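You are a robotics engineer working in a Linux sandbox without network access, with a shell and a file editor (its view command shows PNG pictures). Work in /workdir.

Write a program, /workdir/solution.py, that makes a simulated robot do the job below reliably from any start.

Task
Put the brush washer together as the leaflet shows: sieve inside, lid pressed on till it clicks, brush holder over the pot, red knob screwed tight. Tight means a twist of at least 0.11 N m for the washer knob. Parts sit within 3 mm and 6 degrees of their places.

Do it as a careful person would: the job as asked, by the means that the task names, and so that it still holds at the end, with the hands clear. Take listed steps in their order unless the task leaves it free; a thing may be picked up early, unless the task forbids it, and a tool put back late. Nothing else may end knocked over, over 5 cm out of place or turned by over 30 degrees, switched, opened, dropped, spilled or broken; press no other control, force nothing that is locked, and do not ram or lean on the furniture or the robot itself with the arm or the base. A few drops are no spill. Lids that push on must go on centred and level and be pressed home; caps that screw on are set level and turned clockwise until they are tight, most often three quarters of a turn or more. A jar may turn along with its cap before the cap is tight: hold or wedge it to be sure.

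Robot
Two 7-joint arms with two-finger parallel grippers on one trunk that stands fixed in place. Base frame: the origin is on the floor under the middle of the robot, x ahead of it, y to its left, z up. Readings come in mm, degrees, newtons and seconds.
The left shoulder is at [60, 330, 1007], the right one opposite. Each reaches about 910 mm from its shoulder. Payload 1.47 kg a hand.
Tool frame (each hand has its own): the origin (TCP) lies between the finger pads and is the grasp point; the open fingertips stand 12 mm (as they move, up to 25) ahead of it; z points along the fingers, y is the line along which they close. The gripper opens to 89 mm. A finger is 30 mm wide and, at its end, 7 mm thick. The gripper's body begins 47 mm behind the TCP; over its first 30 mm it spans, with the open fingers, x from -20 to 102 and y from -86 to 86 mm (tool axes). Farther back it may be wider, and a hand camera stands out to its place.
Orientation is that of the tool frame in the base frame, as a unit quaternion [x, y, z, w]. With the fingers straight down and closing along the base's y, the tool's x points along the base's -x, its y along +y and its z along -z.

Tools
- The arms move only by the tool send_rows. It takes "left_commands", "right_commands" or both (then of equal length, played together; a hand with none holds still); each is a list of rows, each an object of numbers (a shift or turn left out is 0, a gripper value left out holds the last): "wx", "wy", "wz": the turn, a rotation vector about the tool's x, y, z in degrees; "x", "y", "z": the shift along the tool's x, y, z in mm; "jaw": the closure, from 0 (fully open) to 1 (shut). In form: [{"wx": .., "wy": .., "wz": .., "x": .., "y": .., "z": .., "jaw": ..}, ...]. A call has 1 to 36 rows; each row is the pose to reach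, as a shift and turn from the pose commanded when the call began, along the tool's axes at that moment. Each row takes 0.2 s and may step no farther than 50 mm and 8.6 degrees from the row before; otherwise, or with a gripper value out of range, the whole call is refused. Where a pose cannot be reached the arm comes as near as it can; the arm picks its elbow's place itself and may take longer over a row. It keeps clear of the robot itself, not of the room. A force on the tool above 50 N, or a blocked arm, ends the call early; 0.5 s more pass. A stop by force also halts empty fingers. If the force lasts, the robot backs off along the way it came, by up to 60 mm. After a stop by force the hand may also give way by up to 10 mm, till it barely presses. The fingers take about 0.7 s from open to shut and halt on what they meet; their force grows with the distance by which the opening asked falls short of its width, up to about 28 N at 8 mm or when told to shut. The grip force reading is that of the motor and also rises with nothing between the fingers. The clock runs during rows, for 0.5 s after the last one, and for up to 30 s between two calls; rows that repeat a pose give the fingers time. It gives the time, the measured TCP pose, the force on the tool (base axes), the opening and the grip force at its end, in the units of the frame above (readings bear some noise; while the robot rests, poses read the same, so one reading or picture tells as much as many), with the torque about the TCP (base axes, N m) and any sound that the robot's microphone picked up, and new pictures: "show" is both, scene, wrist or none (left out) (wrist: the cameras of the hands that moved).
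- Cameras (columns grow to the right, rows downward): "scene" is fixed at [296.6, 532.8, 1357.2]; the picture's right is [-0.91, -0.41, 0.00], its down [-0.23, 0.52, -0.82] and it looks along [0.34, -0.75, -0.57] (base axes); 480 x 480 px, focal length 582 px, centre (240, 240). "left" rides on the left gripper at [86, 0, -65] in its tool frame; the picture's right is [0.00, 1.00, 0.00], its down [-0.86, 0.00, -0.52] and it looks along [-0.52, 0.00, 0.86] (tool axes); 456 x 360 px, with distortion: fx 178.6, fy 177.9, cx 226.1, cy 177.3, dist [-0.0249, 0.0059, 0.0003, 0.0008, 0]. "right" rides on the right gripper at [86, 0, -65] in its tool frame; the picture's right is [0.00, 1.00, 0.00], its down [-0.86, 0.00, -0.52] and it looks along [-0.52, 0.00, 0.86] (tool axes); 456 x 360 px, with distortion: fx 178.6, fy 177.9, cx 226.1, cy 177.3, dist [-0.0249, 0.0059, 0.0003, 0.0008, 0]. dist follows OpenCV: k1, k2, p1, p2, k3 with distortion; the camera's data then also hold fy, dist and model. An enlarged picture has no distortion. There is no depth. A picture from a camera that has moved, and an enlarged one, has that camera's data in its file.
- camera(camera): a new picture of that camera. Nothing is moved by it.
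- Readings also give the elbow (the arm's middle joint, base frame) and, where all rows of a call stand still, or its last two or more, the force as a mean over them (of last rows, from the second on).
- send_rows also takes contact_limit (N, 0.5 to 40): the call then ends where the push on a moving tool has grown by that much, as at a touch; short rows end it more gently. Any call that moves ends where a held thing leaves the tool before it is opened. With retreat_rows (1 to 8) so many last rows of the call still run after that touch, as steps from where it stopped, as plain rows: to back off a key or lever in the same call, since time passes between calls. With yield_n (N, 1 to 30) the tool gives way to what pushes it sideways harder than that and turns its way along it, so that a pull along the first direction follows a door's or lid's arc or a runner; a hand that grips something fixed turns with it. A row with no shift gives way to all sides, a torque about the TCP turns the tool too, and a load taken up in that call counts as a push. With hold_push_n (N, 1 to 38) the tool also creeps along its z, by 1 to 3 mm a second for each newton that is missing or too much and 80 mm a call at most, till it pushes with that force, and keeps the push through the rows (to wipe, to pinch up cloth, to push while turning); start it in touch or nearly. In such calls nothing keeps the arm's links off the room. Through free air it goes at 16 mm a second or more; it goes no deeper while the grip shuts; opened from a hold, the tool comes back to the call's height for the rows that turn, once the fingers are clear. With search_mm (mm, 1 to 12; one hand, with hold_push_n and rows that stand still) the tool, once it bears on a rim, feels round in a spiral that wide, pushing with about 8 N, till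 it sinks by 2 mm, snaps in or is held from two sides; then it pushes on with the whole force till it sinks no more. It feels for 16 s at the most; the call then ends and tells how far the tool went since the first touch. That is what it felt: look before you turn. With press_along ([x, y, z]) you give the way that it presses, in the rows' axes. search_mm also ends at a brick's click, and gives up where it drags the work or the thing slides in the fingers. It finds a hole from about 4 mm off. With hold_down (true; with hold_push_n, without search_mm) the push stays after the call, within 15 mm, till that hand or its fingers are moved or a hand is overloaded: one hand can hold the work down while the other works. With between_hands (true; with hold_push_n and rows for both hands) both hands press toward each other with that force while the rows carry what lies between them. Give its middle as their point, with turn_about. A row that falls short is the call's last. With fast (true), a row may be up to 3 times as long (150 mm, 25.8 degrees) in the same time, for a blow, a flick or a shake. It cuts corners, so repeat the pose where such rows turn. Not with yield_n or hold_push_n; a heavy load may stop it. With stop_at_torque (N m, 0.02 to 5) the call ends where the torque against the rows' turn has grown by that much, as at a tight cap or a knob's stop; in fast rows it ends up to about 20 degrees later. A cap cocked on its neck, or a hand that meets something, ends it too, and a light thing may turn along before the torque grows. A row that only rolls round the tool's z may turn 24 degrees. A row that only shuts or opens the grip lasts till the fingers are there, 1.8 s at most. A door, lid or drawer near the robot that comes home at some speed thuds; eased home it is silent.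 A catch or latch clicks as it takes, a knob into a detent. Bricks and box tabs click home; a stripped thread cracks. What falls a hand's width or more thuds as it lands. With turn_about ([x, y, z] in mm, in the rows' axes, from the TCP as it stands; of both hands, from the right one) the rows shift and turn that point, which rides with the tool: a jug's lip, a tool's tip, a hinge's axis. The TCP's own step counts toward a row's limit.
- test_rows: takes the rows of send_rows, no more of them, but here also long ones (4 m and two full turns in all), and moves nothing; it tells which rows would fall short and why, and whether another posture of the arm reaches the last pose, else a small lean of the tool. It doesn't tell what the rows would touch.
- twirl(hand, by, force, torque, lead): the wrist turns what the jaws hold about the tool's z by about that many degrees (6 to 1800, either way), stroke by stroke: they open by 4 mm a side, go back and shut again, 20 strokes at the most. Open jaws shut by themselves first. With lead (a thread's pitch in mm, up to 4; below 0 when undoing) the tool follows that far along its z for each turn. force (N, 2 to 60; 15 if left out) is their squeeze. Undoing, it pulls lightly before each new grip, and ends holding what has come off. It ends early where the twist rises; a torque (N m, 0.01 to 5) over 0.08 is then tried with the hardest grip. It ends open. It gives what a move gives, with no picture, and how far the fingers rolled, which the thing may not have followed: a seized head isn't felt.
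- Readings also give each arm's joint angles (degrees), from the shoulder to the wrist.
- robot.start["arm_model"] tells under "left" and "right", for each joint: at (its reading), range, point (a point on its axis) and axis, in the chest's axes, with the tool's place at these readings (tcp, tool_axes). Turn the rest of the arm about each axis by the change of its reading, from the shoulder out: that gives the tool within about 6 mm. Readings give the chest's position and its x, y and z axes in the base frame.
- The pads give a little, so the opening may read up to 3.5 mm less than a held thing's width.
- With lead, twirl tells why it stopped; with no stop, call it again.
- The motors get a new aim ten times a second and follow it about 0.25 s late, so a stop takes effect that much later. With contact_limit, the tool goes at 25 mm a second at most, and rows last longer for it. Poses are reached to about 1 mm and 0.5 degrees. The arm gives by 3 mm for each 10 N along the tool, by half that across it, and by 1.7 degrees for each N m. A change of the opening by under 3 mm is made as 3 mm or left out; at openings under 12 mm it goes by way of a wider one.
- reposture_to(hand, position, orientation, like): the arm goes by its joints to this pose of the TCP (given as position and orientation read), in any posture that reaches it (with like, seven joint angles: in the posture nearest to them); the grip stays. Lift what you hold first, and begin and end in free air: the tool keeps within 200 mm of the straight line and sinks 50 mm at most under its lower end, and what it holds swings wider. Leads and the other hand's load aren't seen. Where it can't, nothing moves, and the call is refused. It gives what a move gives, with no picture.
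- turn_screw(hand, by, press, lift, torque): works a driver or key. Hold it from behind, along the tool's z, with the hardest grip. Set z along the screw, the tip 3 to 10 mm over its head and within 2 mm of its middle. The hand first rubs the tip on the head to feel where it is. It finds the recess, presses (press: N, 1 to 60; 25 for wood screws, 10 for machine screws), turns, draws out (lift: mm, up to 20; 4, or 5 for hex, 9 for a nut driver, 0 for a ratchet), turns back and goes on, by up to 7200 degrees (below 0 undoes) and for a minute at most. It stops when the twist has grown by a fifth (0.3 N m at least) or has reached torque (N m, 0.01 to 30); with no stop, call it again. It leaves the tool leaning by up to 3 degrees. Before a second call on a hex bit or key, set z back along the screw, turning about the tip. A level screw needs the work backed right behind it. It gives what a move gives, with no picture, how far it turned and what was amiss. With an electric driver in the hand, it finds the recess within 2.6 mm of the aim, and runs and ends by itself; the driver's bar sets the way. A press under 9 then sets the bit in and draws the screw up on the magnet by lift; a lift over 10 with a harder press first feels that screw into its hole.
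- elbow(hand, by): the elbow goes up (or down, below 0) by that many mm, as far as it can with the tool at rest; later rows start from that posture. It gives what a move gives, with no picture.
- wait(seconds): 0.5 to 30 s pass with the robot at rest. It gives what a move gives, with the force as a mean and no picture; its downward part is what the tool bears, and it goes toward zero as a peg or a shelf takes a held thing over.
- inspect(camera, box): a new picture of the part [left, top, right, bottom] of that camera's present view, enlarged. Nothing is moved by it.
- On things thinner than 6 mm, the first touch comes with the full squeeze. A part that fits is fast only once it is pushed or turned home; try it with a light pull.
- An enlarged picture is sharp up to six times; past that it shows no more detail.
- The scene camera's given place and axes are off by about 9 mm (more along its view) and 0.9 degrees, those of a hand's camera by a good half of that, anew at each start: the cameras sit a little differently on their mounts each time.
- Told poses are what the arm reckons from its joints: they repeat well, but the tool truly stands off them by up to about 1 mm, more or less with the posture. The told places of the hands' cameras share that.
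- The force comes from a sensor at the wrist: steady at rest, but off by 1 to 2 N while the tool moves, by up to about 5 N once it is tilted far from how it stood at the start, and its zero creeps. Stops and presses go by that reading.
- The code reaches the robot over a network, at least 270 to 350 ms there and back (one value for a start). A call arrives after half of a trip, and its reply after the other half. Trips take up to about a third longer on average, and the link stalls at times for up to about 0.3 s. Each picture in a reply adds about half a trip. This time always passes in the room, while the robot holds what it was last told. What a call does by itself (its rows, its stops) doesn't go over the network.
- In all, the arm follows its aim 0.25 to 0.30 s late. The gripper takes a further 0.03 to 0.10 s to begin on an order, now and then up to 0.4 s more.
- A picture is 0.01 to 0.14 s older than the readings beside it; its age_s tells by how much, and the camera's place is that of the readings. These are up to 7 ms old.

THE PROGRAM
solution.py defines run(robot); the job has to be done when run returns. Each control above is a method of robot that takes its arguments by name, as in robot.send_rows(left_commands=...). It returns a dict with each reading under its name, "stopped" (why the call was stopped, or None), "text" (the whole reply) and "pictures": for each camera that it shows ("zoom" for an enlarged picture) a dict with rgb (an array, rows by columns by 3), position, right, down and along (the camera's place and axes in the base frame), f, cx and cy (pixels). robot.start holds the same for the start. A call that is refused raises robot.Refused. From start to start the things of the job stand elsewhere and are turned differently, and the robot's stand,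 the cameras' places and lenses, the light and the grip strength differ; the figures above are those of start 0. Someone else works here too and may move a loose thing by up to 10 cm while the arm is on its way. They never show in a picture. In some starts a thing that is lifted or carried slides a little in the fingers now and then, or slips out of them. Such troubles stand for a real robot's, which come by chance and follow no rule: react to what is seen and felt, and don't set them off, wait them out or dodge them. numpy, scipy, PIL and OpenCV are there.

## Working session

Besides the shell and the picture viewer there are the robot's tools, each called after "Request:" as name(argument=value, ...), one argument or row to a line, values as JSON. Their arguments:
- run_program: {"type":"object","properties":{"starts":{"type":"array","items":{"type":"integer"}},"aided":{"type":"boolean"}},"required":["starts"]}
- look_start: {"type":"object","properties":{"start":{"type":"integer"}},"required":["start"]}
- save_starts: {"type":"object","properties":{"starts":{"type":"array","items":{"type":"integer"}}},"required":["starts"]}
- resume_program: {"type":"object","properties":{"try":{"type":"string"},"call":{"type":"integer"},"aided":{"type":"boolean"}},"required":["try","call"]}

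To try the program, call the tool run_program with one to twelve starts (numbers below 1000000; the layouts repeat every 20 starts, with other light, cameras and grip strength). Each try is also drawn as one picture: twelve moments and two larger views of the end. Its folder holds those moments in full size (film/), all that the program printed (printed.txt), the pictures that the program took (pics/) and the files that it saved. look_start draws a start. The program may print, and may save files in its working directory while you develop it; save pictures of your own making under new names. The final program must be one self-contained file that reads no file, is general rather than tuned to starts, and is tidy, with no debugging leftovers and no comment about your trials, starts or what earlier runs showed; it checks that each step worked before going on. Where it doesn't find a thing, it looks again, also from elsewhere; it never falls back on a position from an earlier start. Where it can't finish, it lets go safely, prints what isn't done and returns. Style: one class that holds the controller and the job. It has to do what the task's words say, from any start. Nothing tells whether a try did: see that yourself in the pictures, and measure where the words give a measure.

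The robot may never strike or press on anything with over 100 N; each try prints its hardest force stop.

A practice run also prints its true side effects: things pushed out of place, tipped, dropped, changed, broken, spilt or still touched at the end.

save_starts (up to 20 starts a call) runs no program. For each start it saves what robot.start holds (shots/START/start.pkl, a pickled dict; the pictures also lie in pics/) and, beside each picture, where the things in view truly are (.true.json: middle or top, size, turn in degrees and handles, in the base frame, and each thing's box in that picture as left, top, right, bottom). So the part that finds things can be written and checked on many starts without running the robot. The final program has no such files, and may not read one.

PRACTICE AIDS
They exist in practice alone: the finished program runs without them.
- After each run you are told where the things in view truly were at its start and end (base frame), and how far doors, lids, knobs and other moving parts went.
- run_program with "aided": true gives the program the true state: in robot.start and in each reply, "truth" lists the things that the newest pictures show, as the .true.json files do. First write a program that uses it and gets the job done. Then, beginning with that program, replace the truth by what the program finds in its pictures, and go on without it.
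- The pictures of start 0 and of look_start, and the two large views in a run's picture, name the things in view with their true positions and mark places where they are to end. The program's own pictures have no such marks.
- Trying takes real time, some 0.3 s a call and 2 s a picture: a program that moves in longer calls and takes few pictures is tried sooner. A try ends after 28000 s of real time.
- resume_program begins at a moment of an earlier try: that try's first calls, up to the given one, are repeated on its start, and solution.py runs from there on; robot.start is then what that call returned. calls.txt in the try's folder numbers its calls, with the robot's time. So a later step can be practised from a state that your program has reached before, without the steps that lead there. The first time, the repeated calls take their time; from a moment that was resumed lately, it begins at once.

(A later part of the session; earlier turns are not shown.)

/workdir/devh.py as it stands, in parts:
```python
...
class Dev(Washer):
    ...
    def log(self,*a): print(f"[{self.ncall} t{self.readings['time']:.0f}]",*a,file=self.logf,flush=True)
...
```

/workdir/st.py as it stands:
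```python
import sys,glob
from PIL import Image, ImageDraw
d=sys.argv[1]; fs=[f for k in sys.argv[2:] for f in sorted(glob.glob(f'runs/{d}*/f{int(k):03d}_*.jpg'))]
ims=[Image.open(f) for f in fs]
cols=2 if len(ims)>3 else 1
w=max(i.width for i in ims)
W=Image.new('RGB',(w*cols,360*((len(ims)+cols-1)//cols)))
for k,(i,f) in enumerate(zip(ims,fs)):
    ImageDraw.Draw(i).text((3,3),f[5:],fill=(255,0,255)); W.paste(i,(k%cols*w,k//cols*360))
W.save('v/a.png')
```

Request:
run_program(
  starts=[0,1,3],
  aided=true,
)

```text
start 0: the program ran to its end; ended at 508 s after 171 calls; force stops 0; side effects: none; picture: runs/018_start0/film.png
truly, at the start (base frame, mm): brush washer pot middle [640.0, -224.0, 789.0], turned 2.0 degrees; washer sieve middle [662.0, 52.0, 800.0], turned -86.0 degrees; washer post middle [657.0, 140.0, 839.0], turned -86.0 degrees; brush holder middle [556.0, 93.0, 762.0], turned -86.0 degrees; splash lid middle [597.0, -57.0, 770.0], turned -86.0 degrees; washer knob middle [692.0, -58.0, 763.0], turned -86.0 degrees; washer parts board middle [625.0, 37.0, 765.0], turned -86.0 degrees
truly, at the end (base frame, mm): brush washer pot middle [635.0, -234.0, 789.0], turned 0.0 degrees; washer sieve middle [619.0, -234.0, 803.0], turned -119.0 degrees; washer post middle [689.0, -234.0, 841.0], turned -89.0 degrees; brush holder middle [638.0, -239.0, 904.0], turned -1.0 degrees; splash lid middle [619.0, -234.0, 832.0], turned -177.0 degrees; washer knob middle [688.0, -234.0, 917.0], turned -118.0 degrees
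truly, parts that move: water mister trigger turns from 0 (shut) to 20 (open) degrees: -0 at the start, -0 to -0 on the way, -0 at the end
Looking again: something is in the way of the holder.

start 1: the program ran to its end; ended at 571 s after 189 calls; force stops 0; side effects: none; picture: runs/018_start1/film.png
truly, at the start (base frame, mm): brush washer pot middle [458.0, -201.0, 789.0], turned 3.0 degrees; washer sieve middle [459.0, 77.0, 800.0], turned -87.0 degrees; washer post middle [457.0, 165.0, 839.0], turned -87.0 degrees; brush holder middle [339.0, 154.0, 762.0], turned -78.0 degrees; splash lid middle [391.0, -31.0, 770.0], turned -87.0 degrees; washer knob middle [387.0, 214.0, 760.0], turned -169.0 degrees; brush washer leaflet middle [664.0, -180.0, 883.0], turned -95.0 degrees; washer parts board middle [421.0, 63.0, 765.0], turned -87.0 degrees; wide 26 mm flat paintbrush middle [594.0, 180.0, 756.0], turned 87.0 degrees; 6 mm round paintbrush middle [643.0, 205.0, 754.0], turned 89.0 degrees
truly, at the end (base frame, mm): brush washer pot middle [456.0, -204.0, 789.0], turned 5.0 degrees; washer sieve middle [441.0, -205.0, 803.0], turned -68.0 degrees; washer post middle [509.0, -199.0, 841.0], turned -174.0 degrees; brush holder middle [459.0, -210.0, 904.0], turned 5.0 degrees; splash lid middle [440.0, -205.0, 832.0], turned -97.0 degrees; washer knob middle [508.0, -199.0, 917.0], turned 122.0 degrees; jar lid middle [610.0, 675.0, 809.0], turned -16.0 degrees; ochre paint jar middle [610.0, 675.0, 781.0], turned -16.0 degrees; plastic plate middle [670.0, 500.0, 756.0], turned -90.0 degrees; pencil middle [663.0, 371.0, 753.0], turned -22.0 degrees
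truly, parts that move: water mister trigger turns from 0 (shut) to 20 (open) degrees: -0 at the start, -0 to -0 on the way, -0 at the end
Looking again: the knob is not down.

start 3: the program ran to its end; ended at 318 s after 142 calls; force stops 0; side effects: none; picture: runs/018_start3/film.png
truly, at the start (base frame, mm): brush washer pot middle [487.0, -266.0, 789.0], turned -81.0 degrees; washer sieve middle [508.0, 49.0, 800.0], turned -87.0 degrees; washer post middle [506.0, 137.0, 839.0], turned -87.0 degrees; brush holder middle [404.0, 98.0, 762.0], turned 89.0 degrees; splash lid middle [440.0, -58.0, 770.0], turned -87.0 degrees; washer knob middle [535.0, -62.0, 763.0], turned -87.0 degrees; washer parts board middle [471.0, 36.0, 765.0], turned -87.0 degrees; brush washer leaflet middle [711.0, -247.0, 883.0], turned -90.0 degrees; wide 26 mm flat paintbrush middle [644.0, 130.0, 756.0], turned 87.0 degrees
truly, at the end (base frame, mm): brush washer pot middle [478.0, -267.0, 789.0], turned -77.0 degrees; washer sieve middle [475.0, -252.0, 803.0], turned 46.0 degrees; washer post middle [506.0, 137.0, 839.0], turned -87.0 degrees; brush holder middle [404.0, 98.0, 762.0], turned 89.0 degrees; splash lid middle [474.0, -251.0, 832.0], turned 163.0 degrees; washer knob middle [535.0, -62.0, 763.0], turned -87.0 degrees; jar lid middle [660.0, 625.0, 809.0], turned -16.0 degrees; ochre paint jar middle [660.0, 625.0, 781.0], turned -16.0 degrees
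truly, parts that move: water mister trigger turns from 0 (shut) to 20 (open) degrees: -0 at the start, -0 to -0 on the way, -0 at the end
Looking again: the pot is not where it was.
Looking again: the lid, the board or the pot is not to be seen.
Looking again: the lid, the board or the pot is not to be seen.
Looking again: the lid, the board or the pot is not to be seen.
Looking again: the lid, the board or the pot is not to be seen.
Looking again: the lid, the board or the pot is not to be seen.
Looking again: the lid, the board or the pot is not to be seen.
Looking again: the lid, the board or the pot is not to be seen.
Looking again: the lid, the board or the pot is not to be seen.
Looking again: the lid, the board or the pot is not to be seen.
Looking again: the lid, the board or the pot is not to be seen.
Looking again: the lid, the board or the pot is not to be seen.
```

```bash
cd /workdir; cat > lg.sh <<'EOF'
#!/bin/bash
# lg.sh RUN_startS [grep -v pattern]
grep -v "SAVED\|way fault right 1.0\|${2:-zzzz}" /workdir/runs/$1/log.txt | sed 's/the force on the tool changed by as much as/TOUCH/; s/it sank and bears again, or is held from two/SANK/; s/send_rows //; s/  */ /g; s/the twist at the wrist rose to the torque as/TWIST/' | cut -c1-${W:-200}
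EOF
chmod +x lg.sh; ./lg.sh 018_start0
```

```text
[3 t2] way fault right 5.0 450.0,-220.0,1080.0 y175.0 l180.0
[10 t6] survey board 621.2,36.0,750.0 y-85.9 l0.0 | pot 640.6,-222.8,750.0 y1.9 l0.0 | post 656.4,140.4,756.0 y-94.2 l0.5 | sieve 662.2,53.5,756.5 y0.0 l0.4 | lid 599.3,-55.7,753.5 y-0.0 l0.5 | holder
[10 t6] plan sieve right cost 14 take 661.2,52.9,840.7 y60.1 l169.9 put 623.8,-223.8,843.4 y31.9 l170.0 0.4s
[15 t24] measure sieve f1 score 0.87 n289 661.4,52.7,757.0 y3.6 l0.3 moved [-0.75 -0.81 0.44 0.05 0.66 3.54] ERR [-0.34 0.73 0.97] yaw 0.0 tilt 0
[15 t24] measure sieve f2 score 0.88 n290 661.4,52.5,755.8 y3.4 l0.2 moved [-0.09 -0.23 -0.21 -0.01 0.18 -0.16] ERR [-0.51 0.47 -0.21] yaw -0.0 tilt 0
[15 t24] plan sieve right cost 11 take 661.2,51.7,840.0 y63.4 l170.1 put 623.8,-223.8,843.4 y31.9 l170.0 0.9s
[25 t41] held f3 score 0.76 n431 moved [-0.13 -0.03 -0.12 0.01 0.11 0. ] ERR [-0.15 -0.57 -0.71] yaw -0.0 tilt 0
[25 t41] measure pot f4 score 0.91 n360 639.6,-223.9,750.0 y2.0 l0.1 moved [-1.02 -1.1 0. 0.01 -0.09 0.08] ERR [-0.47 0.08 0. ] yaw 0.0 tilt 0
[30 t61] call right TOUCH F [-0.6, -0.5, 0.6] at 622.5,-225.0,843.8 y32.2 l170.4 gap 13.6 h -0.3
[30 t61] INSERT sieve True h -0.3 [-0.68 -0.05 -0.29 0.01 0.29 -0.05]
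[36 t68] measure pot f5 score 0.88 n616 639.5,-224.3,750.0 y2.1 l0.0 moved [-0.06 -0.38 0.02 -0.04 -0.02 0.06] ERR [-0.48 -0.26 0.02] yaw 0.1 tilt 0
[36 t68] measure sieve f6 score 0.90 n128 623.6,-224.5,759.9 y2.1 l0.3 moved [0.1 0.33 0.7 0.14 0.26 0.03] ERR [-0.15 0.35 0.9 ] yaw 0.0 tilt 0
[36 t68] ASSEMBLY sieve [0.14 0.31 0.7 ] 0.3
[36 t68] plan lid right cost 2 take 599.2,-56.0,789.5 y75.0 l179.5 put 623.5,-224.9,853.5 y17.1 l180.0 0.7s
[40 t73] measure lid f7 score 0.91 n437 596.5,-57.8,755.7 y-0.8 l0.2 moved [-2.77 -2.13 2.19 -0.64 0.26 -0.79] ERR [-0.48 -0.79 0.19] yaw 0.0 tilt 0
[40 t73] measure lid f8 score 0.92 n437 596.5,-57.8,755.9 y-0.8 l0.1 moved [ 0.03 0.07 -0.14 -0.09 0.04 0. ] ERR [-0.47 -0.75 0.36] yaw 0.0 tilt 0
[40 t73] plan lid right cost 3 take 596.5,-57.7,791.9 y104.2 l179.9 put 623.5,-224.9,853.5 y17.1 l180.0 3.7s
[50 t92] held f9 score 0.78 n621 moved [ 0.46 -0.11 0.09 0.04 -0.26 -0.11] ERR [-0.4 0.12 -0.23] yaw 0.0 tilt 0
[50 t92] measure pot f10 score 0.80 n240 639.8,-223.7,750.2 y2.4 l0.2 moved [ 0.29 0.6 0.21 -0.02 -0.16 0.27] ERR [-0.29 0.32 0.21] yaw 0.4 tilt 0
[52 t97] call right TOUCH F [-0.4, 0.0, -0.5] at 624.3,-224.4,863.7 y17.1 l179.6 gap 52.0 h 9.9
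[53 t114] call right ['the right went: [-5.1, -9.1, 0.0]', 'push 8'] F [-0.8, 0.6, 8.2] at 619.0,-233.9,855.1 y14.9 l179.2 gap 52.0 h 1.3
[53 t114] INSERT lid True h 1.1 [-4.45 -9.53 1.1 -0.04 -0.14 -2.4 ]
[54 t118] call right ['push 14'] F [-2.5, 0.7, 14.4] at 619.5,-233.7,854.9 y14.9 l179.0 gap 52.0 h 1.1
[55 t122] call right {'heard': 'snap'} ['push 24'] F [-11.0, 1.2, 25.0] at 619.0,-233.5,853.9 y14.9 l179.1 gap 52.0 h 0.1
[56 t125] call right ['push 1'] F [3.2, 0.9, -0.3] at 619.0,-233.4,853.9 y14.9 l179.1 gap 52.0 h 0.1
[62 t131] measure pot f11 score 0.96 n284 635.5,-233.2,750.0 y0.8 l0.1 moved [-4.31 -9.46 -0. -0.04 0.07 -1.55] ERR [ 0.56 -0.12 -0. ] yaw -0.2 tilt 0
[62 t131] measure lid f12 score 0.92 n433 619.3,-233.6,817.9 y0.8 l0.2 moved [-0.25 -0.26 0.38 -0.08 0.16 -0. ] ERR [ 0.3 -0.62 0.38] yaw -0.0 tilt 0
[62 t131] ASSEMBLY lid [-0.25 -0.26 0.38] 0.2
[62 t131] plan post right cost 37 take 654.6,141.5,883.6 y-4.0 l150.3 put 687.0,-232.4,885.5 y0.8 l150.0 0.3s
[66 t138] measure post f13 score 0.93 n153 657.0,142.1,755.6 y-85.3 l0.6 moved [ 0.59 1.69 -0.45 0.98 -0.33 8.92] ERR [ 0.05 1.26 -0.45] yaw 0.7 tilt 0
[66 t138] measure post f14 score 0.95 n153 657.0,141.7,756.0 y-84.5 l0.4 moved [-0.01 -0.36 -0.04 0.43 0.05 0.82] ERR [ 0.06 1.08 -0.04] yaw 1.5 tilt 0
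[66 t138] plan post right cost 32 take 654.5,140.5,883.5 y5.3 l150.0 put 687.0,-232.4,885.5 y0.8 l150.0 0.3s
[76 t155] held f15 score 0.85 n178 moved [-0.01 -0.08 0.04 -0.03 0.05 0.1 ] ERR [-0.24 0.48 0.41] yaw 0.8 tilt 0
[76 t155] measure pot f16 score 0.96 n309 634.8,-232.6,750.1 y1.1 l0.0 moved [-0.68 0.5 0.1 0.02 0. 0.31] ERR [-0.17 0.34 0.1 ] yaw 0.1 tilt 0
[79 t167] call right TOUCH F [-0.1, -1.3, -0.1] at 686.0,-231.9,885.5 y0.6 l150.3 gap 12.0 h 0.1
[79 t167] INSERT post True h 0.0 [ 0.02 -0.12 0.01 0.04 0.02 -0.4 ]
[85 t174] measure pot f17 score 0.90 n227 635.1,-232.9,750.1 y1.1 l0.0 moved [ 0.23 -0.22 0.11 -0.02 0.02 -0.06] ERR [0.07 0.14 0.11] yaw 0.1 tilt 0
[85 t174] measure post f18 score 0.87 n152 689.7,-230.2,757.4 y0.4 l0.6 moved [ 0.59 1.65 -0.57 0.57 -0.28 -0.62] ERR [ 0.33 0.96 -0.57] yaw -0.6 tilt 0
[85 t174] ASSEMBLY post [ 0.59 1.65 -0.57] 0.6
[85 t174] plan holder right cost 14 take 566.1,64.9,783.0 y-85.9 l179.8 put 668.6,-232.3,926.3 y1.1 l180.0 1.7s
[89 t182] measure holder f19 score 0.91 n229 562.4,94.2,758.5 y-85.6 l3.1 moved [-1.55 -0.65 3.67 2.55 1.55 0.35] ERR [0.61 0.49 2.63] yaw 0.4 tilt 0
[89 t182] measure holder f20 score 0.99 n229 562.9,93.7,756.2 y-85.7 l0.1 moved [ 0.43 -0.54 0.2 0.08 0.01 -0.19] ERR [0.89 0.25 0.2 ] yaw 0.3 tilt 0
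[89 t182] plan holder right cost 4 take 565.1,63.7,783.0 y-85.7 l179.9 put 668.6,-232.3,924.8 y1.1 l180.0 1.1s
[92 t190] call right TOUCH F [-0.8, 0.1, -0.1] at 565.7,64.2,791.3 y-85.8 l179.6 gap 42.1
[92 t190] SETBACK something is in the way of the holder joints [77.5, 66.2, -64.6, 78.3, 60.1, 72.0, 95.2] [16.9, -38.0, -30.7, 129.7, -18.3, 84.4, -126.2]
[93 t192] way fault right 0.3 400.0,-280.0,1080.0 y175.0 l180.0
[95 t202] way fault left 1.2 400.0,240.0,1080.0 y-175.0 l180.0
[100 t205] survey board 619.0,35.3,750.0 y-85.9 l0.0 | pot 635.7,-232.9,750.0 y0.7 l0.0 | holder 604.8,33.5,754.9 y-85.1 l0.4 | knob 696.9,-57.0,753.9 y0.0 l1.7 | sieve 619.9,-232.8,759.9 y0.8 l0.3 | 
[100 t205] plan holder right cost 18 take 607.3,3.5,783.1 y-85.1 l179.8 put 669.3,-232.5,926.3 y0.7 l180.0 1.7s
[100 t205] way fault left 0.6 350.0,470.0,1060.0 y-120.0 l180.0
[101 t216] way fault right 0.2 577.3,61.2,858.2 y-85.1 l179.8
[106 t229] measure holder f21 score 0.98 n229 602.4,32.5,756.1 y-85.0 l0.4 moved [-2.39 -0.99 1.25 -0.31 0.74 0.08] ERR [0.44 0.02 0.14] yaw -0.0 tilt 0
[106 t229] measure holder f22 score 0.97 n229 602.4,32.6,756.0 y-85.0 l0.0 moved [ 0.06 0.06 0.01 -0.02 0.01 -0. ] ERR [0.47 0.06 0.01] yaw -0.0 tilt 0
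[106 t229] plan holder right cost 4 take 605.0,2.7,782.8 y-85.0 l180.0 put 669.3,-232.5,924.8 y0.7 l180.0 1.1s
[116 t245] held f23 score 0.88 n254 moved [-0.21 -0.13 0.02 -0.06 -0.21 0.2 ] ERR [-0.05 0.48 0.15] yaw -0.2 tilt 0
[116 t245] measure post f24 score 0.89 n198 688.9,-231.0,758.0 y0.8 l0.1 moved [-0.92 1.19 -0.02 0.06 0.11 0.08] ERR [ 0.08 0.9 -0.02] yaw -0.2 tilt 0
[119 t256] call right TOUCH F [-0.6, 0.1, 0.3] at 669.0,-232.6,924.7 y0.7 l179.5 gap 17.9 h -0.6
[119 t256] INSERT holder True h -0.6 [ 0.18 -1.04 -0.33 0.09 0.32 -0.05]
[125 t263] measure pot f25 score 0.92 n249 635.8,-232.8,750.1 y1.1 l0.0 moved [ 0.02 0.13 0.08 -0. -0.01 0.34] ERR [0.76 0.24 0.08] yaw 0.1 tilt 0
[125 t263] measure holder f26 score 0.68 n219 636.6,-233.8,902.7 y2.0 l2.6 moved [-2.76 -1.14 4.73 -1.84 1.81 0.91] ERR [-1.05 -0.64 10.91] yaw 1.0 tilt 7
[125 t263] ASSEMBLY holder [-2.8 -0.37 3.09] 2.6
[125 t263] plan knob right cost 39 take 695.0,-56.3,787.0 y0.7 l148.8 put 688.6,-231.4,943.2 y-13.9 l150.0 2.3s
[129 t272] measure knob f27 score 0.69 n174 692.3,-58.0,756.3 y0.1 l2.2 moved [-4.62 -0.99 2.44 2.29 -0.79 0.15] ERR [ 0.08 -0.14 0.34] yaw 0.0 tilt 0
[129 t272] measure knob f28 score 0.64 n160 691.8,-58.2,755.9 y0.1 l0.0 moved [-0.52 -0.22 -0.07 0. -0. -0. ] ERR [-0.2 -0.23 -0.07] yaw -0.0 tilt 0
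[129 t272] plan knob right cost 32 take 690.0,-58.9,787.9 y14.8 l147.8 put 688.6,-231.8,941.7 y1.1 l150.0 2.9s
[139 t290] held f29 score 0.75 n276 moved [-1.14 -0.05 -0.46 0.03 -4.32 0.03] ERR [-1.4 0.16 -0.61] yaw 0.0 tilt 2
[139 t290] measure post f30 score 1.00 n12 688.0,-231.8,758.0 y1.1 l0.3 moved [-1.82 -0.1 -0. 0.01 -0.29 0. ] ERR [-1.39 0.13 -0. ] yaw 0.1 tilt 1
[141 t297] call right TOUCH F [-0.4, 0.0, 0.1] at 685.7,-232.1,947.9 y1.6 l145.5 gap 25.3 h 5.6
[141 t297] INSERT knob True h 5.6 [ 0.62 -0.13 5.59 0.01 -0.02 0.15]
[147 t303] measure pot f31 score 0.88 n188 634.7,-232.4,750.0 y1.2 l0.0 moved [-1.04 0.35 -0.03 -0.05 0.02 0.08] ERR [-0.27 0.62 -0.03] yaw 0.2 tilt 0
[147 t303] measure knob f32 score 0.82 n160 687.5,-231.6,918.3 y-178.8 l1.6 moved [ -1.3 -0.25 8.28 2.46 0.71 -179.92] ERR [-0.69 0.38 2.27] yaw 0.0 tilt 1
[147 t303] ASSEMBLY knob [-1.3 -0.25 8.28] 1.6
[151 t309] measure knob f33 score 0.66 n188 688.3,-231.7,917.1 y-178.8 l1.2 moved [ 0.78 -0.17 -1.2 -0.23 0.4 -0. ] ERR [0.14 0.23 1.08] yaw -0.0 tilt 1
[155 t366] call twirl right ['fingers rolled: 720.0', 'strokes: 6'] F [-0.8, 0.1, -0.3] at 688.5,-232.5,938.5 y-0.3 l179.4 gap 38.4
[157 t417] call twirl right ['fingers rolled: 720.0', 'strokes: 6'] F [-0.6, 0.1, -0.4] at 688.0,-231.8,938.8 y-0.3 l179.6 gap 38.4
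[159 t467] call twirl right ['fingers rolled: 720.0', 'strokes: 6'] F [-0.4, 0.2, -0.3] at 687.9,-233.1,939.9 y-0.3 l179.0 gap 38.9
[161 t480] call twirl right TWIST ['fingers rolled: 2.0', 'strokes: 2'] F [-0.3, 0.2, -0.2] at 687.8,-232.5,940.6 y-9.4 l179.7 gap 38.9
[163 t494] call twirl right TWIST ['fingers rolled: 1.0', 'strokes: 2'] F [-0.4, 0.1, -0.2] at 687.7,-233.0,940.7 y-18.8 l179.7 gap 38.4
[170 t502] measure pot f34 score 0.83 n343 635.1,-233.4,750.0 y0.2 l0.0 moved [ 0.4 -1. 0.02 0.01 -0.02 -0.95] ERR [0.11 0.58 0.02] yaw 0.2 tilt 0
[170 t502] measure knob f35 score 0.80 n174 688.4,-233.3,911.4 y0.2 l0.9 moved [-0.82 -0.06 1.4 -0.7 0.55 0.02] ERR [0.46 0.81 1.4 ] yaw 0.0 tilt 0
[170 t502] ASSEMBLY knob [-0.82 -0.06 1.4 ] 0.9
[171 t508] END ['sieve', 'lid', 'post', 'holder', 'knob'] True
```

```bash
cd /workdir && ./lg.sh 018_start3 "plan\|survey" | head -48
```

```text
[3 t2] way fault right 5.0 450.0,-220.0,1080.0 y175.0 l180.0
[15 t24] measure sieve f1 score 0.90 n292 507.0,49.5,755.8 y-0.0 l0.3 moved [-1.72 0.46 -1.03 -0.25 0.43 -0.01] ERR [-0.8 0.71 -0.22] yaw -0.0 tilt 0
[15 t24] measure sieve f2 score 0.89 n292 507.1,49.6,755.9 y-0.0 l0.3 moved [ 0.12 0.12 -0.11 -0.18 0.18 0.01] ERR [-0.73 0.78 -0.11] yaw 0.0 tilt 0
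[26 t46] held f3 score 0.70 n417 moved [-0.34 0.01 -0.05 0.12 0.02 0. ] ERR [ 0.27 -0.76 0.14] yaw -0.0 tilt 0
[26 t46] measure pot f4 score 0.83 n279 487.2,-266.8,750.1 y-80.7 l0.2 moved [ 1.32 -0.71 0.08 -0.15 -0.09 -0.03] ERR [ 0.18 -0.7 0.08] yaw 0.3 tilt 0
[31 t66] call right TOUCH F [-0.2, -0.1, 0.5] at 484.9,-251.0,843.8 y-65.3 l179.1 gap 13.6 h 0.1
[31 t66] INSERT sieve True h 0.1 [-0.42 -0.62 0.11 -0.43 0.34 0.07]
[37 t72] measure pot f5 score 0.83 n551 486.8,-266.3,750.2 y-80.8 l0.1 moved [-0.45 0.55 0.21 -0.07 -0.08 -0.13] ERR [-0.26 -0.21 0.21] yaw 0.2 tilt 0
[37 t72] measure sieve f6 score 0.74 n145 484.6,-251.6,759.6 y-80.7 l0.6 moved [ 0.31 -1.14 0.44 -0.56 0.05 0.12] ERR [-0.4 -0.17 0.64] yaw -0.0 tilt 0
[37 t72] ASSEMBLY sieve [ 0.32 -1.06 0.44] 0.6
[41 t79] measure lid f7 score 0.90 n434 440.1,-57.0,755.9 y0.0 l0.1 moved [-0.44 1.12 1.7 0.02 0.02 -0. ] ERR [0.08 1.02 0.38] yaw 0.0 tilt 0
[41 t79] measure lid f8 score 0.90 n435 440.1,-57.0,755.9 y0.0 l0.0 moved [ 0.01 -0.03 -0.05 0.04 0.01 -0. ] ERR [0.08 1.01 0.45] yaw -0.0 tilt 0
[51 t98] held f9 score 0.79 n618 moved [-0.66 0.03 0.16 0.02 -0.08 0. ] ERR [-0.14 -0.1 -0.41] yaw 0.0 tilt 0
[51 t98] measure pot f10 score 0.79 n239 486.9,-266.4,750.2 y-80.9 l0.2 moved [ 0.12 -0.14 0.18 -0.16 -0.08 -0.03] ERR [-0.14 -0.29 0.18] yaw 0.1 tilt 0
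[53 t104] call right TOUCH F [-0.6, -0.1, 1.2] at 484.8,-250.7,860.8 y-65.9 l179.7 gap 51.2 h 6.6
[54 t115] call right SANK ['the right went: [-3.8, 0.4, 0.4]', 'push 8'] F [-0.1, 0.3, 0.9] at 481.1,-250.3,861.0 y-67.6 l179.4 gap 51.2 h 6.8
[55 t133] call right ['the right went: [-2.9, 0.4, 1.3]', 'push 8'] F [8.7, 5.2, 8.4] at 478.7,-249.9,861.6 y-69.4 l178.2 gap 51.2 h 7.4
[55 t133] INSERT lid False h 7.3 [-4.57 1.23 7.28 0.77 -1.77 -3.4 ]
[61 t137] held f11 score 0.78 n645 moved [-0.17 0.06 4.66 -0.1 -0.14 -0. ] ERR [-0.1 -0.06 -0.57] yaw -0.0 tilt 0
[61 t137] measure pot f12 score 0.83 n229 477.9,-267.6,750.0 y-76.6 l0.1 moved [-8.97 -1.21 0.03 -0.07 -0.08 4.3 ] ERR [-0.11 -0.56 0.03] yaw 0.4 tilt 0
[63 t143] call right TOUCH F [0.1, 0.0, 0.8] at 474.9,-251.8,863.6 y-61.8 l179.6 gap 51.2 h 4.7
[63 t143] INSERT lid True h 4.7 [ 0.51 0.4 4.72 -0.18 0.09 -0.17]
[64 t147] call right ['push 14'] F [-3.6, 0.9, 13.3] at 475.2,-251.8,863.2 y-61.7 l179.6 gap 51.2 h 4.3
[65 t151] call right {'heard': 'snap'} ['push 24'] F [-9.1, -0.3, 23.1] at 475.3,-253.0,854.0 y-61.7 l179.5 gap 51.2 h -4.9
[66 t154] call right ['push 1'] F [1.5, -2.4, 0.2] at 475.2,-253.0,854.0 y-61.7 l179.5 gap 51.2 h -4.9
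[72 t160] measure pot f13 score 0.43 n498 474.7,-268.4,750.2 y-73.0 l0.0 moved [-3.23 -0.81 0.2 0.01 -0.04 3.55] ERR [-3.32 -1.43 0.2 ] yaw 4.0 tilt 0
[72 t160] SETBACK the pot is not where it was joints [100.5, 47.3, -103.0, 127.9, 48.3, 73.1, 35.2] [10.7, -35.5, -26.7, 129.5, -15.4, 83.2, -129.8]
[73 t162] way fault right 0.3 400.0,-280.0,1080.0 y175.0 l180.0
[75 t172] way fault left 1.7 400.0,240.0,1080.0 y-175.0 l180.0
[80 t176] SETBACK the lid, the board or the pot is not to be seen joints [163.9, 27.8, -161.3, 123.0, 8.6, 83.8, -175.3] [33.9, -25.5, -14.8, 121.9, -6.4, 83.0, -154.0]
[80 t176] way fault left 1.2 500.0,130.0,1080.0 y-175.0 l180.0
[81 t186] way fault right 5.0 500.0,-170.0,1080.0 y175.0 l180.0
[86 t189] SETBACK the lid, the board or the pot is not to be seen joints [150.3, 3.5, -132.1, 101.0, 2.7, 81.2, -157.1] [37.0, 0.6, -12.9, 97.7, 0.1, 81.4, -150.5]
[87 t198] way fault right 2.9 450.0,-220.0,1080.0 y175.0 l180.0
[92 t202] SETBACK the lid, the board or the pot is not to be seen joints [150.0, 19.0, -141.7, 112.9, 11.7, 82.6, -170.3] [35.9, -12.0, -13.1, 110.7, -2.8, 81.2, -151.7]
[92 t202] way fault left 2.9 400.0,240.0,1080.0 y-175.0 l180.0
[93 t214] way fault right 5.0 400.0,-280.0,1080.0 y175.0 l180.0
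[98 t216] SETBACK the lid, the board or the pot is not to be seen joints [163.7, 27.8, -161.0, 122.9, 8.8, 83.7, -175.3] [36.2, -25.8, -16.5, 121.9, -7.2, 82.9, -153.0]
[98 t216] way fault left 1.2 500.0,130.0,1080.0 y-175.0 l180.0
[99 t226] way fault right 5.0 500.0,-170.0,1080.0 y175.0 l180.0
[104 t228] SETBACK the lid, the board or the pot is not to be seen joints [150.0, 2.7, -131.3, 100.4, 2.1, 81.6, -156.6] [39.4, 1.0, -15.1, 97.2, 0.2, 81.9, -150.4]
[105 t237] way fault right 5.0 450.0,-220.0,1080.0 y175.0 l180.0
[110 t239] SETBACK the lid, the board or the pot is not to be seen joints [150.0, 19.2, -141.9, 113.2, 11.9, 82.2, -170.0] [38.2, -12.2, -15.2, 110.9, -3.2, 81.0, -151.4]
[110 t239] way fault left 2.9 400.0,240.0,1080.0 y-175.0 l180.0
[111 t250] way fault right 5.0 400.0,-280.0,1080.0 y175.0 l180.0
[116 t252] SETBACK the lid, the board or the pot is not to be seen joints [164.2, 28.1, -161.6, 123.4, 8.7, 83.4, -175.5] [38.1, -26.2, -18.1, 122.1, -7.8, 83.1, -152.1]
[116 t252] way fault left 1.2 500.0,130.0,1080.0 y-175.0 l180.0
[117 t262] way fault right 5.0 500.0,-170.0,1080.0 y175.0 l180.0
```

```bash
cd /workdir && ./lg.sh 018_start1 "plan\|survey\|measure\|held" | cut -c1-170; grep "measure knob" runs/018_start1/log.txt | cut -c1-200; python3 st.py 018_start0 26 29 30 35
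```

```text
[3 t2] way fault right 5.0 450.0,-220.0,1080.0 y175.0 l180.0
[31 t64] call right TOUCH F [0.2, 0.2, 0.7] at 442.3,-201.3,843.2 y-13.1 l179.3 gap 13.6 h -0.1
[31 t64] INSERT sieve True h -0.0 [ 0.42 -0.13 -0.02 -0.27 -0.04 -0.34]
[37 t70] ASSEMBLY sieve [ 1.82 1.22 -3.54] 2.1
[53 t101] call right TOUCH F [0.3, 0.0, 0.3] at 442.7,-201.5,864.2 y-12.1 l179.1 gap 52.4 h 9.5
[54 t119] call right ['the right went: [-2.0, -3.4, -0.6]', 'push 8'] F [3.6, -0.5, 5.2] at 440.9,-205.1,855.4 y-16.4 l179.4 gap 52.4 h 0.7
[54 t119] INSERT lid True h 0.6 [-1.48 -2.81 0.61 0.44 -0.08 -4.15]
[55 t122] call right {'heard': 'snap'} ['push 14'] F [3.3, -1.0, 10.6] at 441.5,-205.1,854.3 y-16.6 l179.4 gap 52.4 h -0.4
[56 t125] call right ['push 1'] F [5.2, 1.0, 0.2] at 440.1,-205.5,854.1 y-16.4 l179.4 gap 52.4 h -0.6
[62 t132] ASSEMBLY lid [-0.74 4.06 1.03] 0.2
[79 t165] call right TOUCH F [0.4, -0.5, 0.5] at 510.2,-198.5,886.2 y-84.6 l179.5 gap 12.1 h 0.7
[79 t165] INSERT post True h 0.6 [-0.04 0.4 0.59 0.11 -0.04 0.07]
[85 t172] ASSEMBLY post [0.4 0.08 0.24] 0.3
[102 t207] call right TOUCH F [0.3, -0.5, 1.0] at 490.6,-200.1,924.7 y8.4 l179.4 gap 18.0 h 0.7
[102 t207] INSERT holder True h 0.7 [ 0.63 0.9 0.53 -0.24 -0.22 -0.41]
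[108 t213] ASSEMBLY holder [ 0.6 -0.22 0.27] 6.8
[124 t249] call right TOUCH F [0.0, -1.7, 0.4] at 515.1,-198.8,954.3 y4.6 l163.0 gap 25.3 h 16.0
[125 t266] call right ['the right went: [0.7, -1.3, 0.0]', 'push 8'] F [-0.3, -0.9, 6.3] at 517.4,-198.9,954.0 y4.3 l162.7 gap 25.3 h 15.7
[126 t283] call right ['the right went: [0.9, -2.2, -0.1]', 'push 8'] F [-0.2, -0.5, 8.4] at 518.1,-201.6,954.0 y4.5 l163.0 gap 25.3 h 15.7
[126 t283] INSERT knob False h 15.7 [ 3.13 -2.98 15.72 0.42 0.15 -0.2 ]
[134 t295] call right TOUCH F [-0.4, -0.9, 0.3] at 512.0,-199.5,946.0 y4.6 l162.9 gap 25.3 h 7.6
[134 t295] INSERT knob True h 7.6 [-0.04 0.83 7.57 0.06 0.01 -0.26]
[140 t302] ASSEMBLY knob [-1.7 -1.51 8.5 ] 0.8
[148 t356] call twirl right ['fingers rolled: 720.0', 'strokes: 5'] F [0.5, -0.6, 0.1] at 508.9,-200.2,938.9 y-135.8 l179.5 gap 39.2
[150 t407] call twirl right ['fingers rolled: 720.0', 'strokes: 5'] F [0.3, -1.1, 0.2] at 510.8,-199.8,939.2 y-136.3 l179.4 gap 38.5
[152 t458] call twirl right ['fingers rolled: 720.0', 'strokes: 5'] F [0.8, -0.5, 0.5] at 510.2,-200.9,938.9 y-136.6 l179.1 gap 38.5
[154 t480] call twirl right TWIST ['fingers rolled: 11.0', 'strokes: 2'] F [0.3, -0.8, 0.4] at 508.7,-199.2,940.0 y28.1 l179.8 gap 38.5
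[156 t492] call twirl right TWIST ['fingers rolled: 2.0', 'strokes: 2'] F [0.6, -0.4, -0.1] at 508.6,-199.1,941.1 y16.1 l179.7 gap 38.5
[163 t499] ASSEMBLY knob [-1.14 -0.22 3.02] 1.5
[163 t499] SETBACK the knob is not down joints [110.7, -29.1, -80.4, 110.7, -29.5, 76.8, 23.0] [26.2, -41.4, -36.3, 128.9, -23.1, 86.7, -121.3]
[163 t499] way fault right 0.5 400.0,-280.0,1080.0 y175.0 l180.0
[165 t507] way fault left 1.2 400.0,240.0,1080.0 y-175.0 l180.0
[170 t511] way fault left 1.2 350.0,470.0,1060.0 y-120.0 l180.0
[171 t520] way fault right 0.2 484.4,-262.8,995.5 y45.0 l180.0
[179 t547] call twirl right TWIST ['fingers rolled: 2.0', 'strokes: 2'] F [0.2, -0.5, 0.6] at 508.6,-198.3,941.1 y39.4 l179.7 gap 38.7
[181 t560] call twirl right TWIST ['fingers rolled: 2.0', 'strokes: 2'] F [0.3, -0.7, 0.5] at 508.8,-198.7,939.8 y28.8 l179.9 gap 39.2
[188 t567] ASSEMBLY knob [-1.11 -0.31 2.29] 0.9
[189 t571] END ['sieve', 'lid', 'post', 'holder', 'knob'] True
[112 t222] measure knob f25 score 0.70 n188 387.4,211.3,754.5 y0.2 l28.3 moved [  0.83  -1.89 -11.11 -28.86   0.33  -0.42] ERR [0.34 0.59 0.66] yaw 0.0 tilt 27
[112 t222] measure knob f26 score 0.20 n171 386.2,215.9,750.0 y0.2 l0.0 moved [-1.28  4.59 -0.03 -0.01 -0.   -0.01] ERR [-0.84  1.86 -3.03] yaw -0.0 tilt 27
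[140 t302] measure knob f32 score 0.82 n174 508.6,-198.9,918.5 y8.8 l0.8 moved [-1.7  -1.51  8.5   0.78 -0.07  0.01] ERR [0.64 0.96 2.5 ] yaw 0.0 tilt 1
[144 t308] measure knob f33 score 0.66 n178 508.4,-198.9,917.2 y8.8 l1.2 moved [-0.27  0.03 -1.33  0.36 -0.24 -0.  ] ERR [0.34 0.94 1.17] yaw -0.0 tilt 1
[163 t499] measure knob f35 score 0.82 n174 509.1,-198.2,913.0 y5.1 l1.5 moved [-1.14 -0.22  3.02  0.9  -1.17  0.01] ERR [0.98 0.66 3.02] yaw 0.0 tilt 1
[175 t528] measure knob f36 score 0.65 n178 508.7,-198.5,911.6 y5.2 l1.1 moved [ 0.7   1.28 -1.4  -0.2   0.38  0.  ] ERR [0.56 0.43 1.63] yaw 0.0 tilt 1
[188 t567] measure knob f38 score 0.85 n174 509.0,-198.0,912.3 y5.1 l0.9 moved [-1.11 -0.31  2.29  0.91 -0.02 -0.01] ERR [1.   0.92 2.29] yaw 0.0 tilt 1
```

View /workdir/v/a.png

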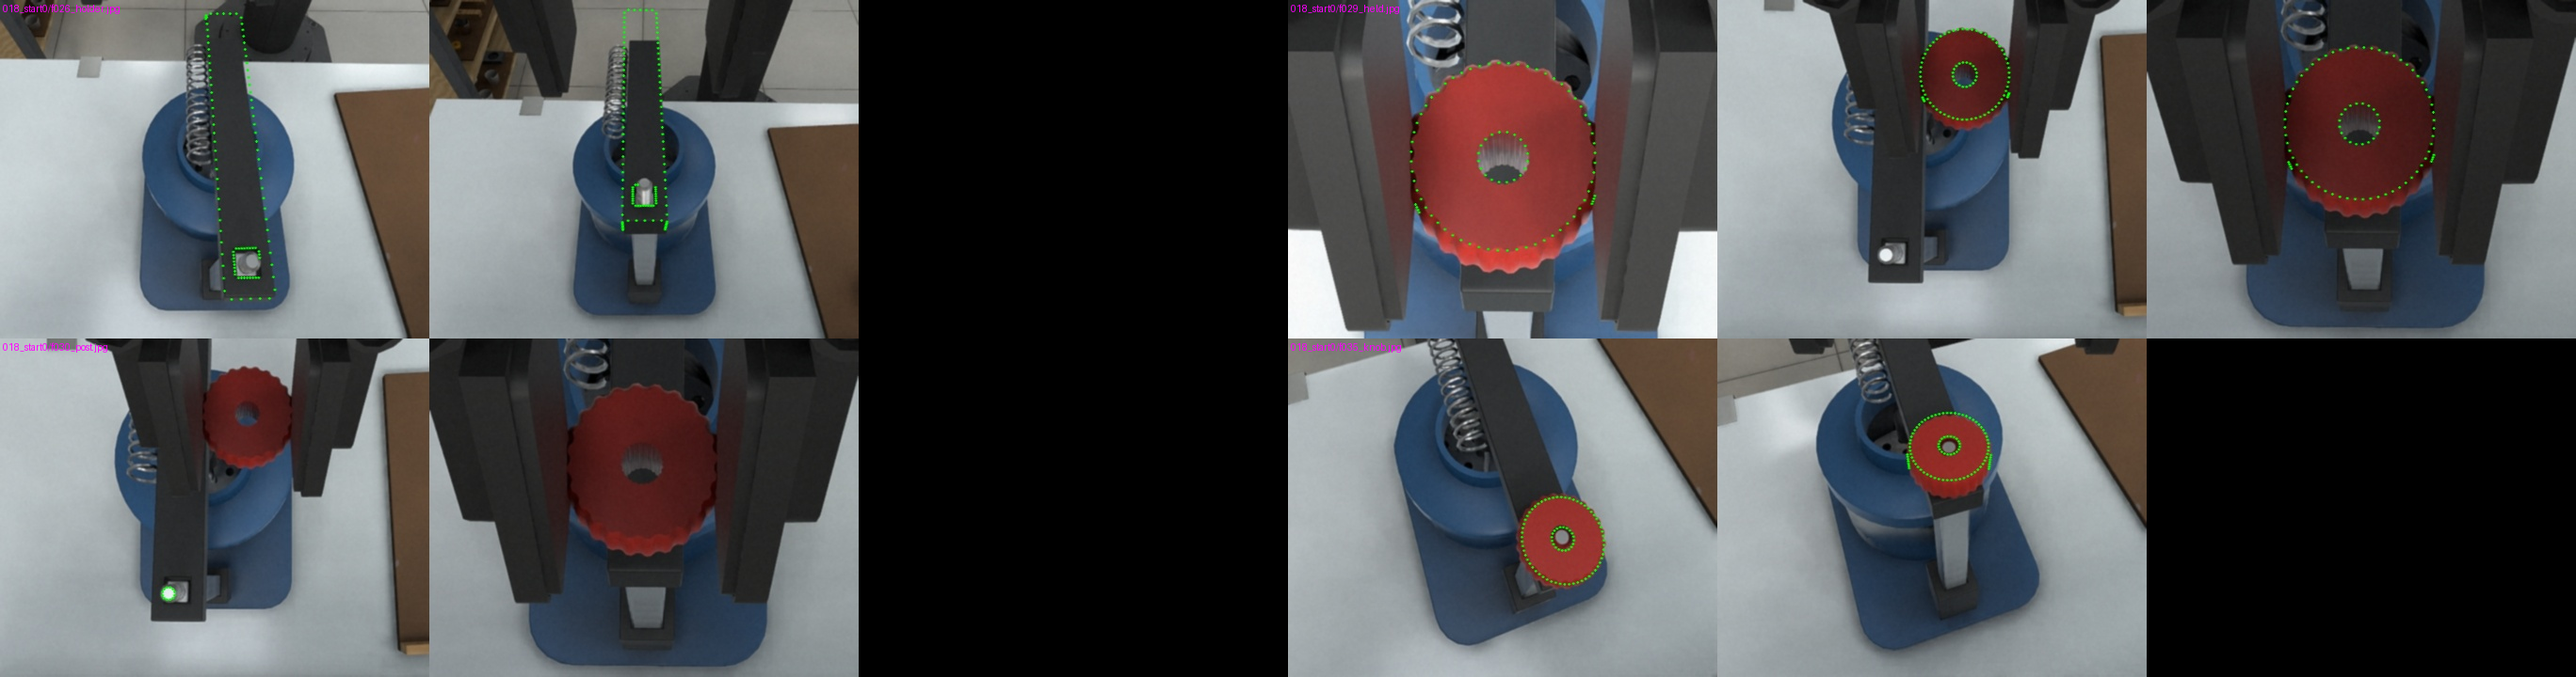

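```bash
cd /workdir && ./lg.sh 018_start1 | sed -n '/plan knob/,/ASSEMBLY knob/p' | cut -c1-170; ./lg.sh 018_start1 | grep -B3 "ASSEMBLY \(sieve\|lid\)"; python3 st.py 018_start1 27 28 29 30
```

```text
[108 t213] plan knob right cost 4 take 386.0,212.9,793.1 y30.1 l178.6 put 510.3,-197.5,937.5 y50.0 l180.0 2.3s
[112 t222] measure knob f25 score 0.70 n188 387.4,211.3,754.5 y0.2 l28.3 moved [ 0.83 -1.89 -11.11 -28.86 0.33 -0.42] ERR [0.34 0.59 0.66] yaw 0.0 tilt 27
[112 t222] measure knob f26 score 0.20 n171 386.2,215.9,750.0 y0.2 l0.0 moved [-1.28 4.59 -0.03 -0.01 -0. -0.01] ERR [-0.84 1.86 -3.03] yaw -0.0 tilt 27
[112 t222] plan knob right cost 21 take 387.0,226.1,781.9 y62.0 l164.8 put 510.4,-197.5,941.1 y5.0 l160.0 3.3s
[122 t244] held f27 score 0.69 n240 moved [ 0.46 0.02 -2.39 0.16 2.79 0.05] ERR [0.7 0.57 2.35] yaw 0.0 tilt 2
[122 t244] measure post f28 score 0.46 n35 512.5,-198.7,758.0 y5.0 l0.3 moved [ 2.19 -1.2 -0.01 -0.02 0.3 0. ] ERR [ 3.92 0.34 -0.01] yaw 0.0 tilt 1
[124 t249] call right TOUCH F [0.0, -1.7, 0.4] at 515.1,-198.8,954.3 y4.6 l163.0 gap 25.3 h 16.0
[125 t266] call right ['the right went: [0.7, -1.3, 0.0]', 'push 8'] F [-0.3, -0.9, 6.3] at 517.4,-198.9,954.0 y4.3 l162.7 gap 25.3 h 15.7
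[126 t283] call right ['the right went: [0.9, -2.2, -0.1]', 'push 8'] F [-0.2, -0.5, 8.4] at 518.1,-201.6,954.0 y4.5 l163.0 gap 25.3 h 15.7
[126 t283] INSERT knob False h 15.7 [ 3.13 -2.98 15.72 0.42 0.15 -0.2 ]
[132 t288] held f29 score 0.72 n240 moved [-0.12 0.04 0.06 0.09 0.02 0.02] ERR [ 0.84 -0.47 1.71] yaw 0.0 tilt 1
[132 t288] measure post f30 score 0.73 n44 510.8,-197.7,758.1 y5.5 l1.0 moved [ 0.51 -0.25 0.07 1.02 -0.16 0.48] ERR [ 1.58 -0.23 0.05] yaw 0.5 tilt 1
[134 t295] call right TOUCH F [-0.4, -0.9, 0.3] at 512.0,-199.5,946.0 y4.6 l162.9 gap 25.3 h 7.6
[134 t295] INSERT knob True h 7.6 [-0.04 0.83 7.57 0.06 0.01 -0.26]
[140 t302] measure pot f31 score 0.49 n320 456.9,-205.7,750.1 y8.8 l0.1 moved [ 0.47 -3.46 0.06 0.08 0.02 3.75] ERR [ 0.89 -1.72 0.06] yaw 3.8 tilt 0
[140 t302] measure knob f32 score 0.82 n174 508.6,-198.9,918.5 y8.8 l0.8 moved [-1.7 -1.51 8.5 0.78 -0.07 0.01] ERR [0.64 0.96 2.5 ] yaw 0.0 tilt 1
[140 t302] ASSEMBLY knob [-1.7 -1.51 8.5 ] 0.8
[31 t64] INSERT sieve True h -0.0 [ 0.42 -0.13 -0.02 -0.27 -0.04 -0.34]
[37 t70] measure pot f5 score 0.87 n560 458.1,-201.4,750.0 y2.5 l0.2 moved [-0.34 -0.37 0.03 0.09 -0.12 0.1 ] ERR [ 0.06 -0.46 0.03] yaw -0.5 tilt 0
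[37 t70] measure sieve f6 score 0.74 n98 444.3,-200.8,755.7 y167.0 l2.1 moved [ 2.11 1.26 -3.54 -2.88 -0.79 164.55] ERR [-0.3 0.97 -3.37] yaw 0.0 tilt 0
[37 t70] ASSEMBLY sieve [ 1.82 1.22 -3.54] 2.1
--
[56 t125] call right ['push 1'] F [5.2, 1.0, 0.2] at 440.1,-205.5,854.1 y-16.4 l179.4 gap 52.4 h -0.6
[62 t132] measure pot f11 score 0.48 n477 457.3,-206.7,750.2 y8.8 l0.1 moved [-0.96 -5.44 0.19 0.09 -0. 6.43] ERR [ 1.28 -2.76 0.19] yaw 3.8 tilt 0
[62 t132] measure lid f12 score 0.92 n433 440.7,-205.1,818.5 y163.2 l0.2 moved [ -0.74 4.06 1.03 -0.05 -0.31 154.42] ERR [ 0.7 -0.14 1.03] yaw 0.0 tilt 0
[62 t132] ASSEMBLY lid [-0.74 4.06 1.03] 0.2
```

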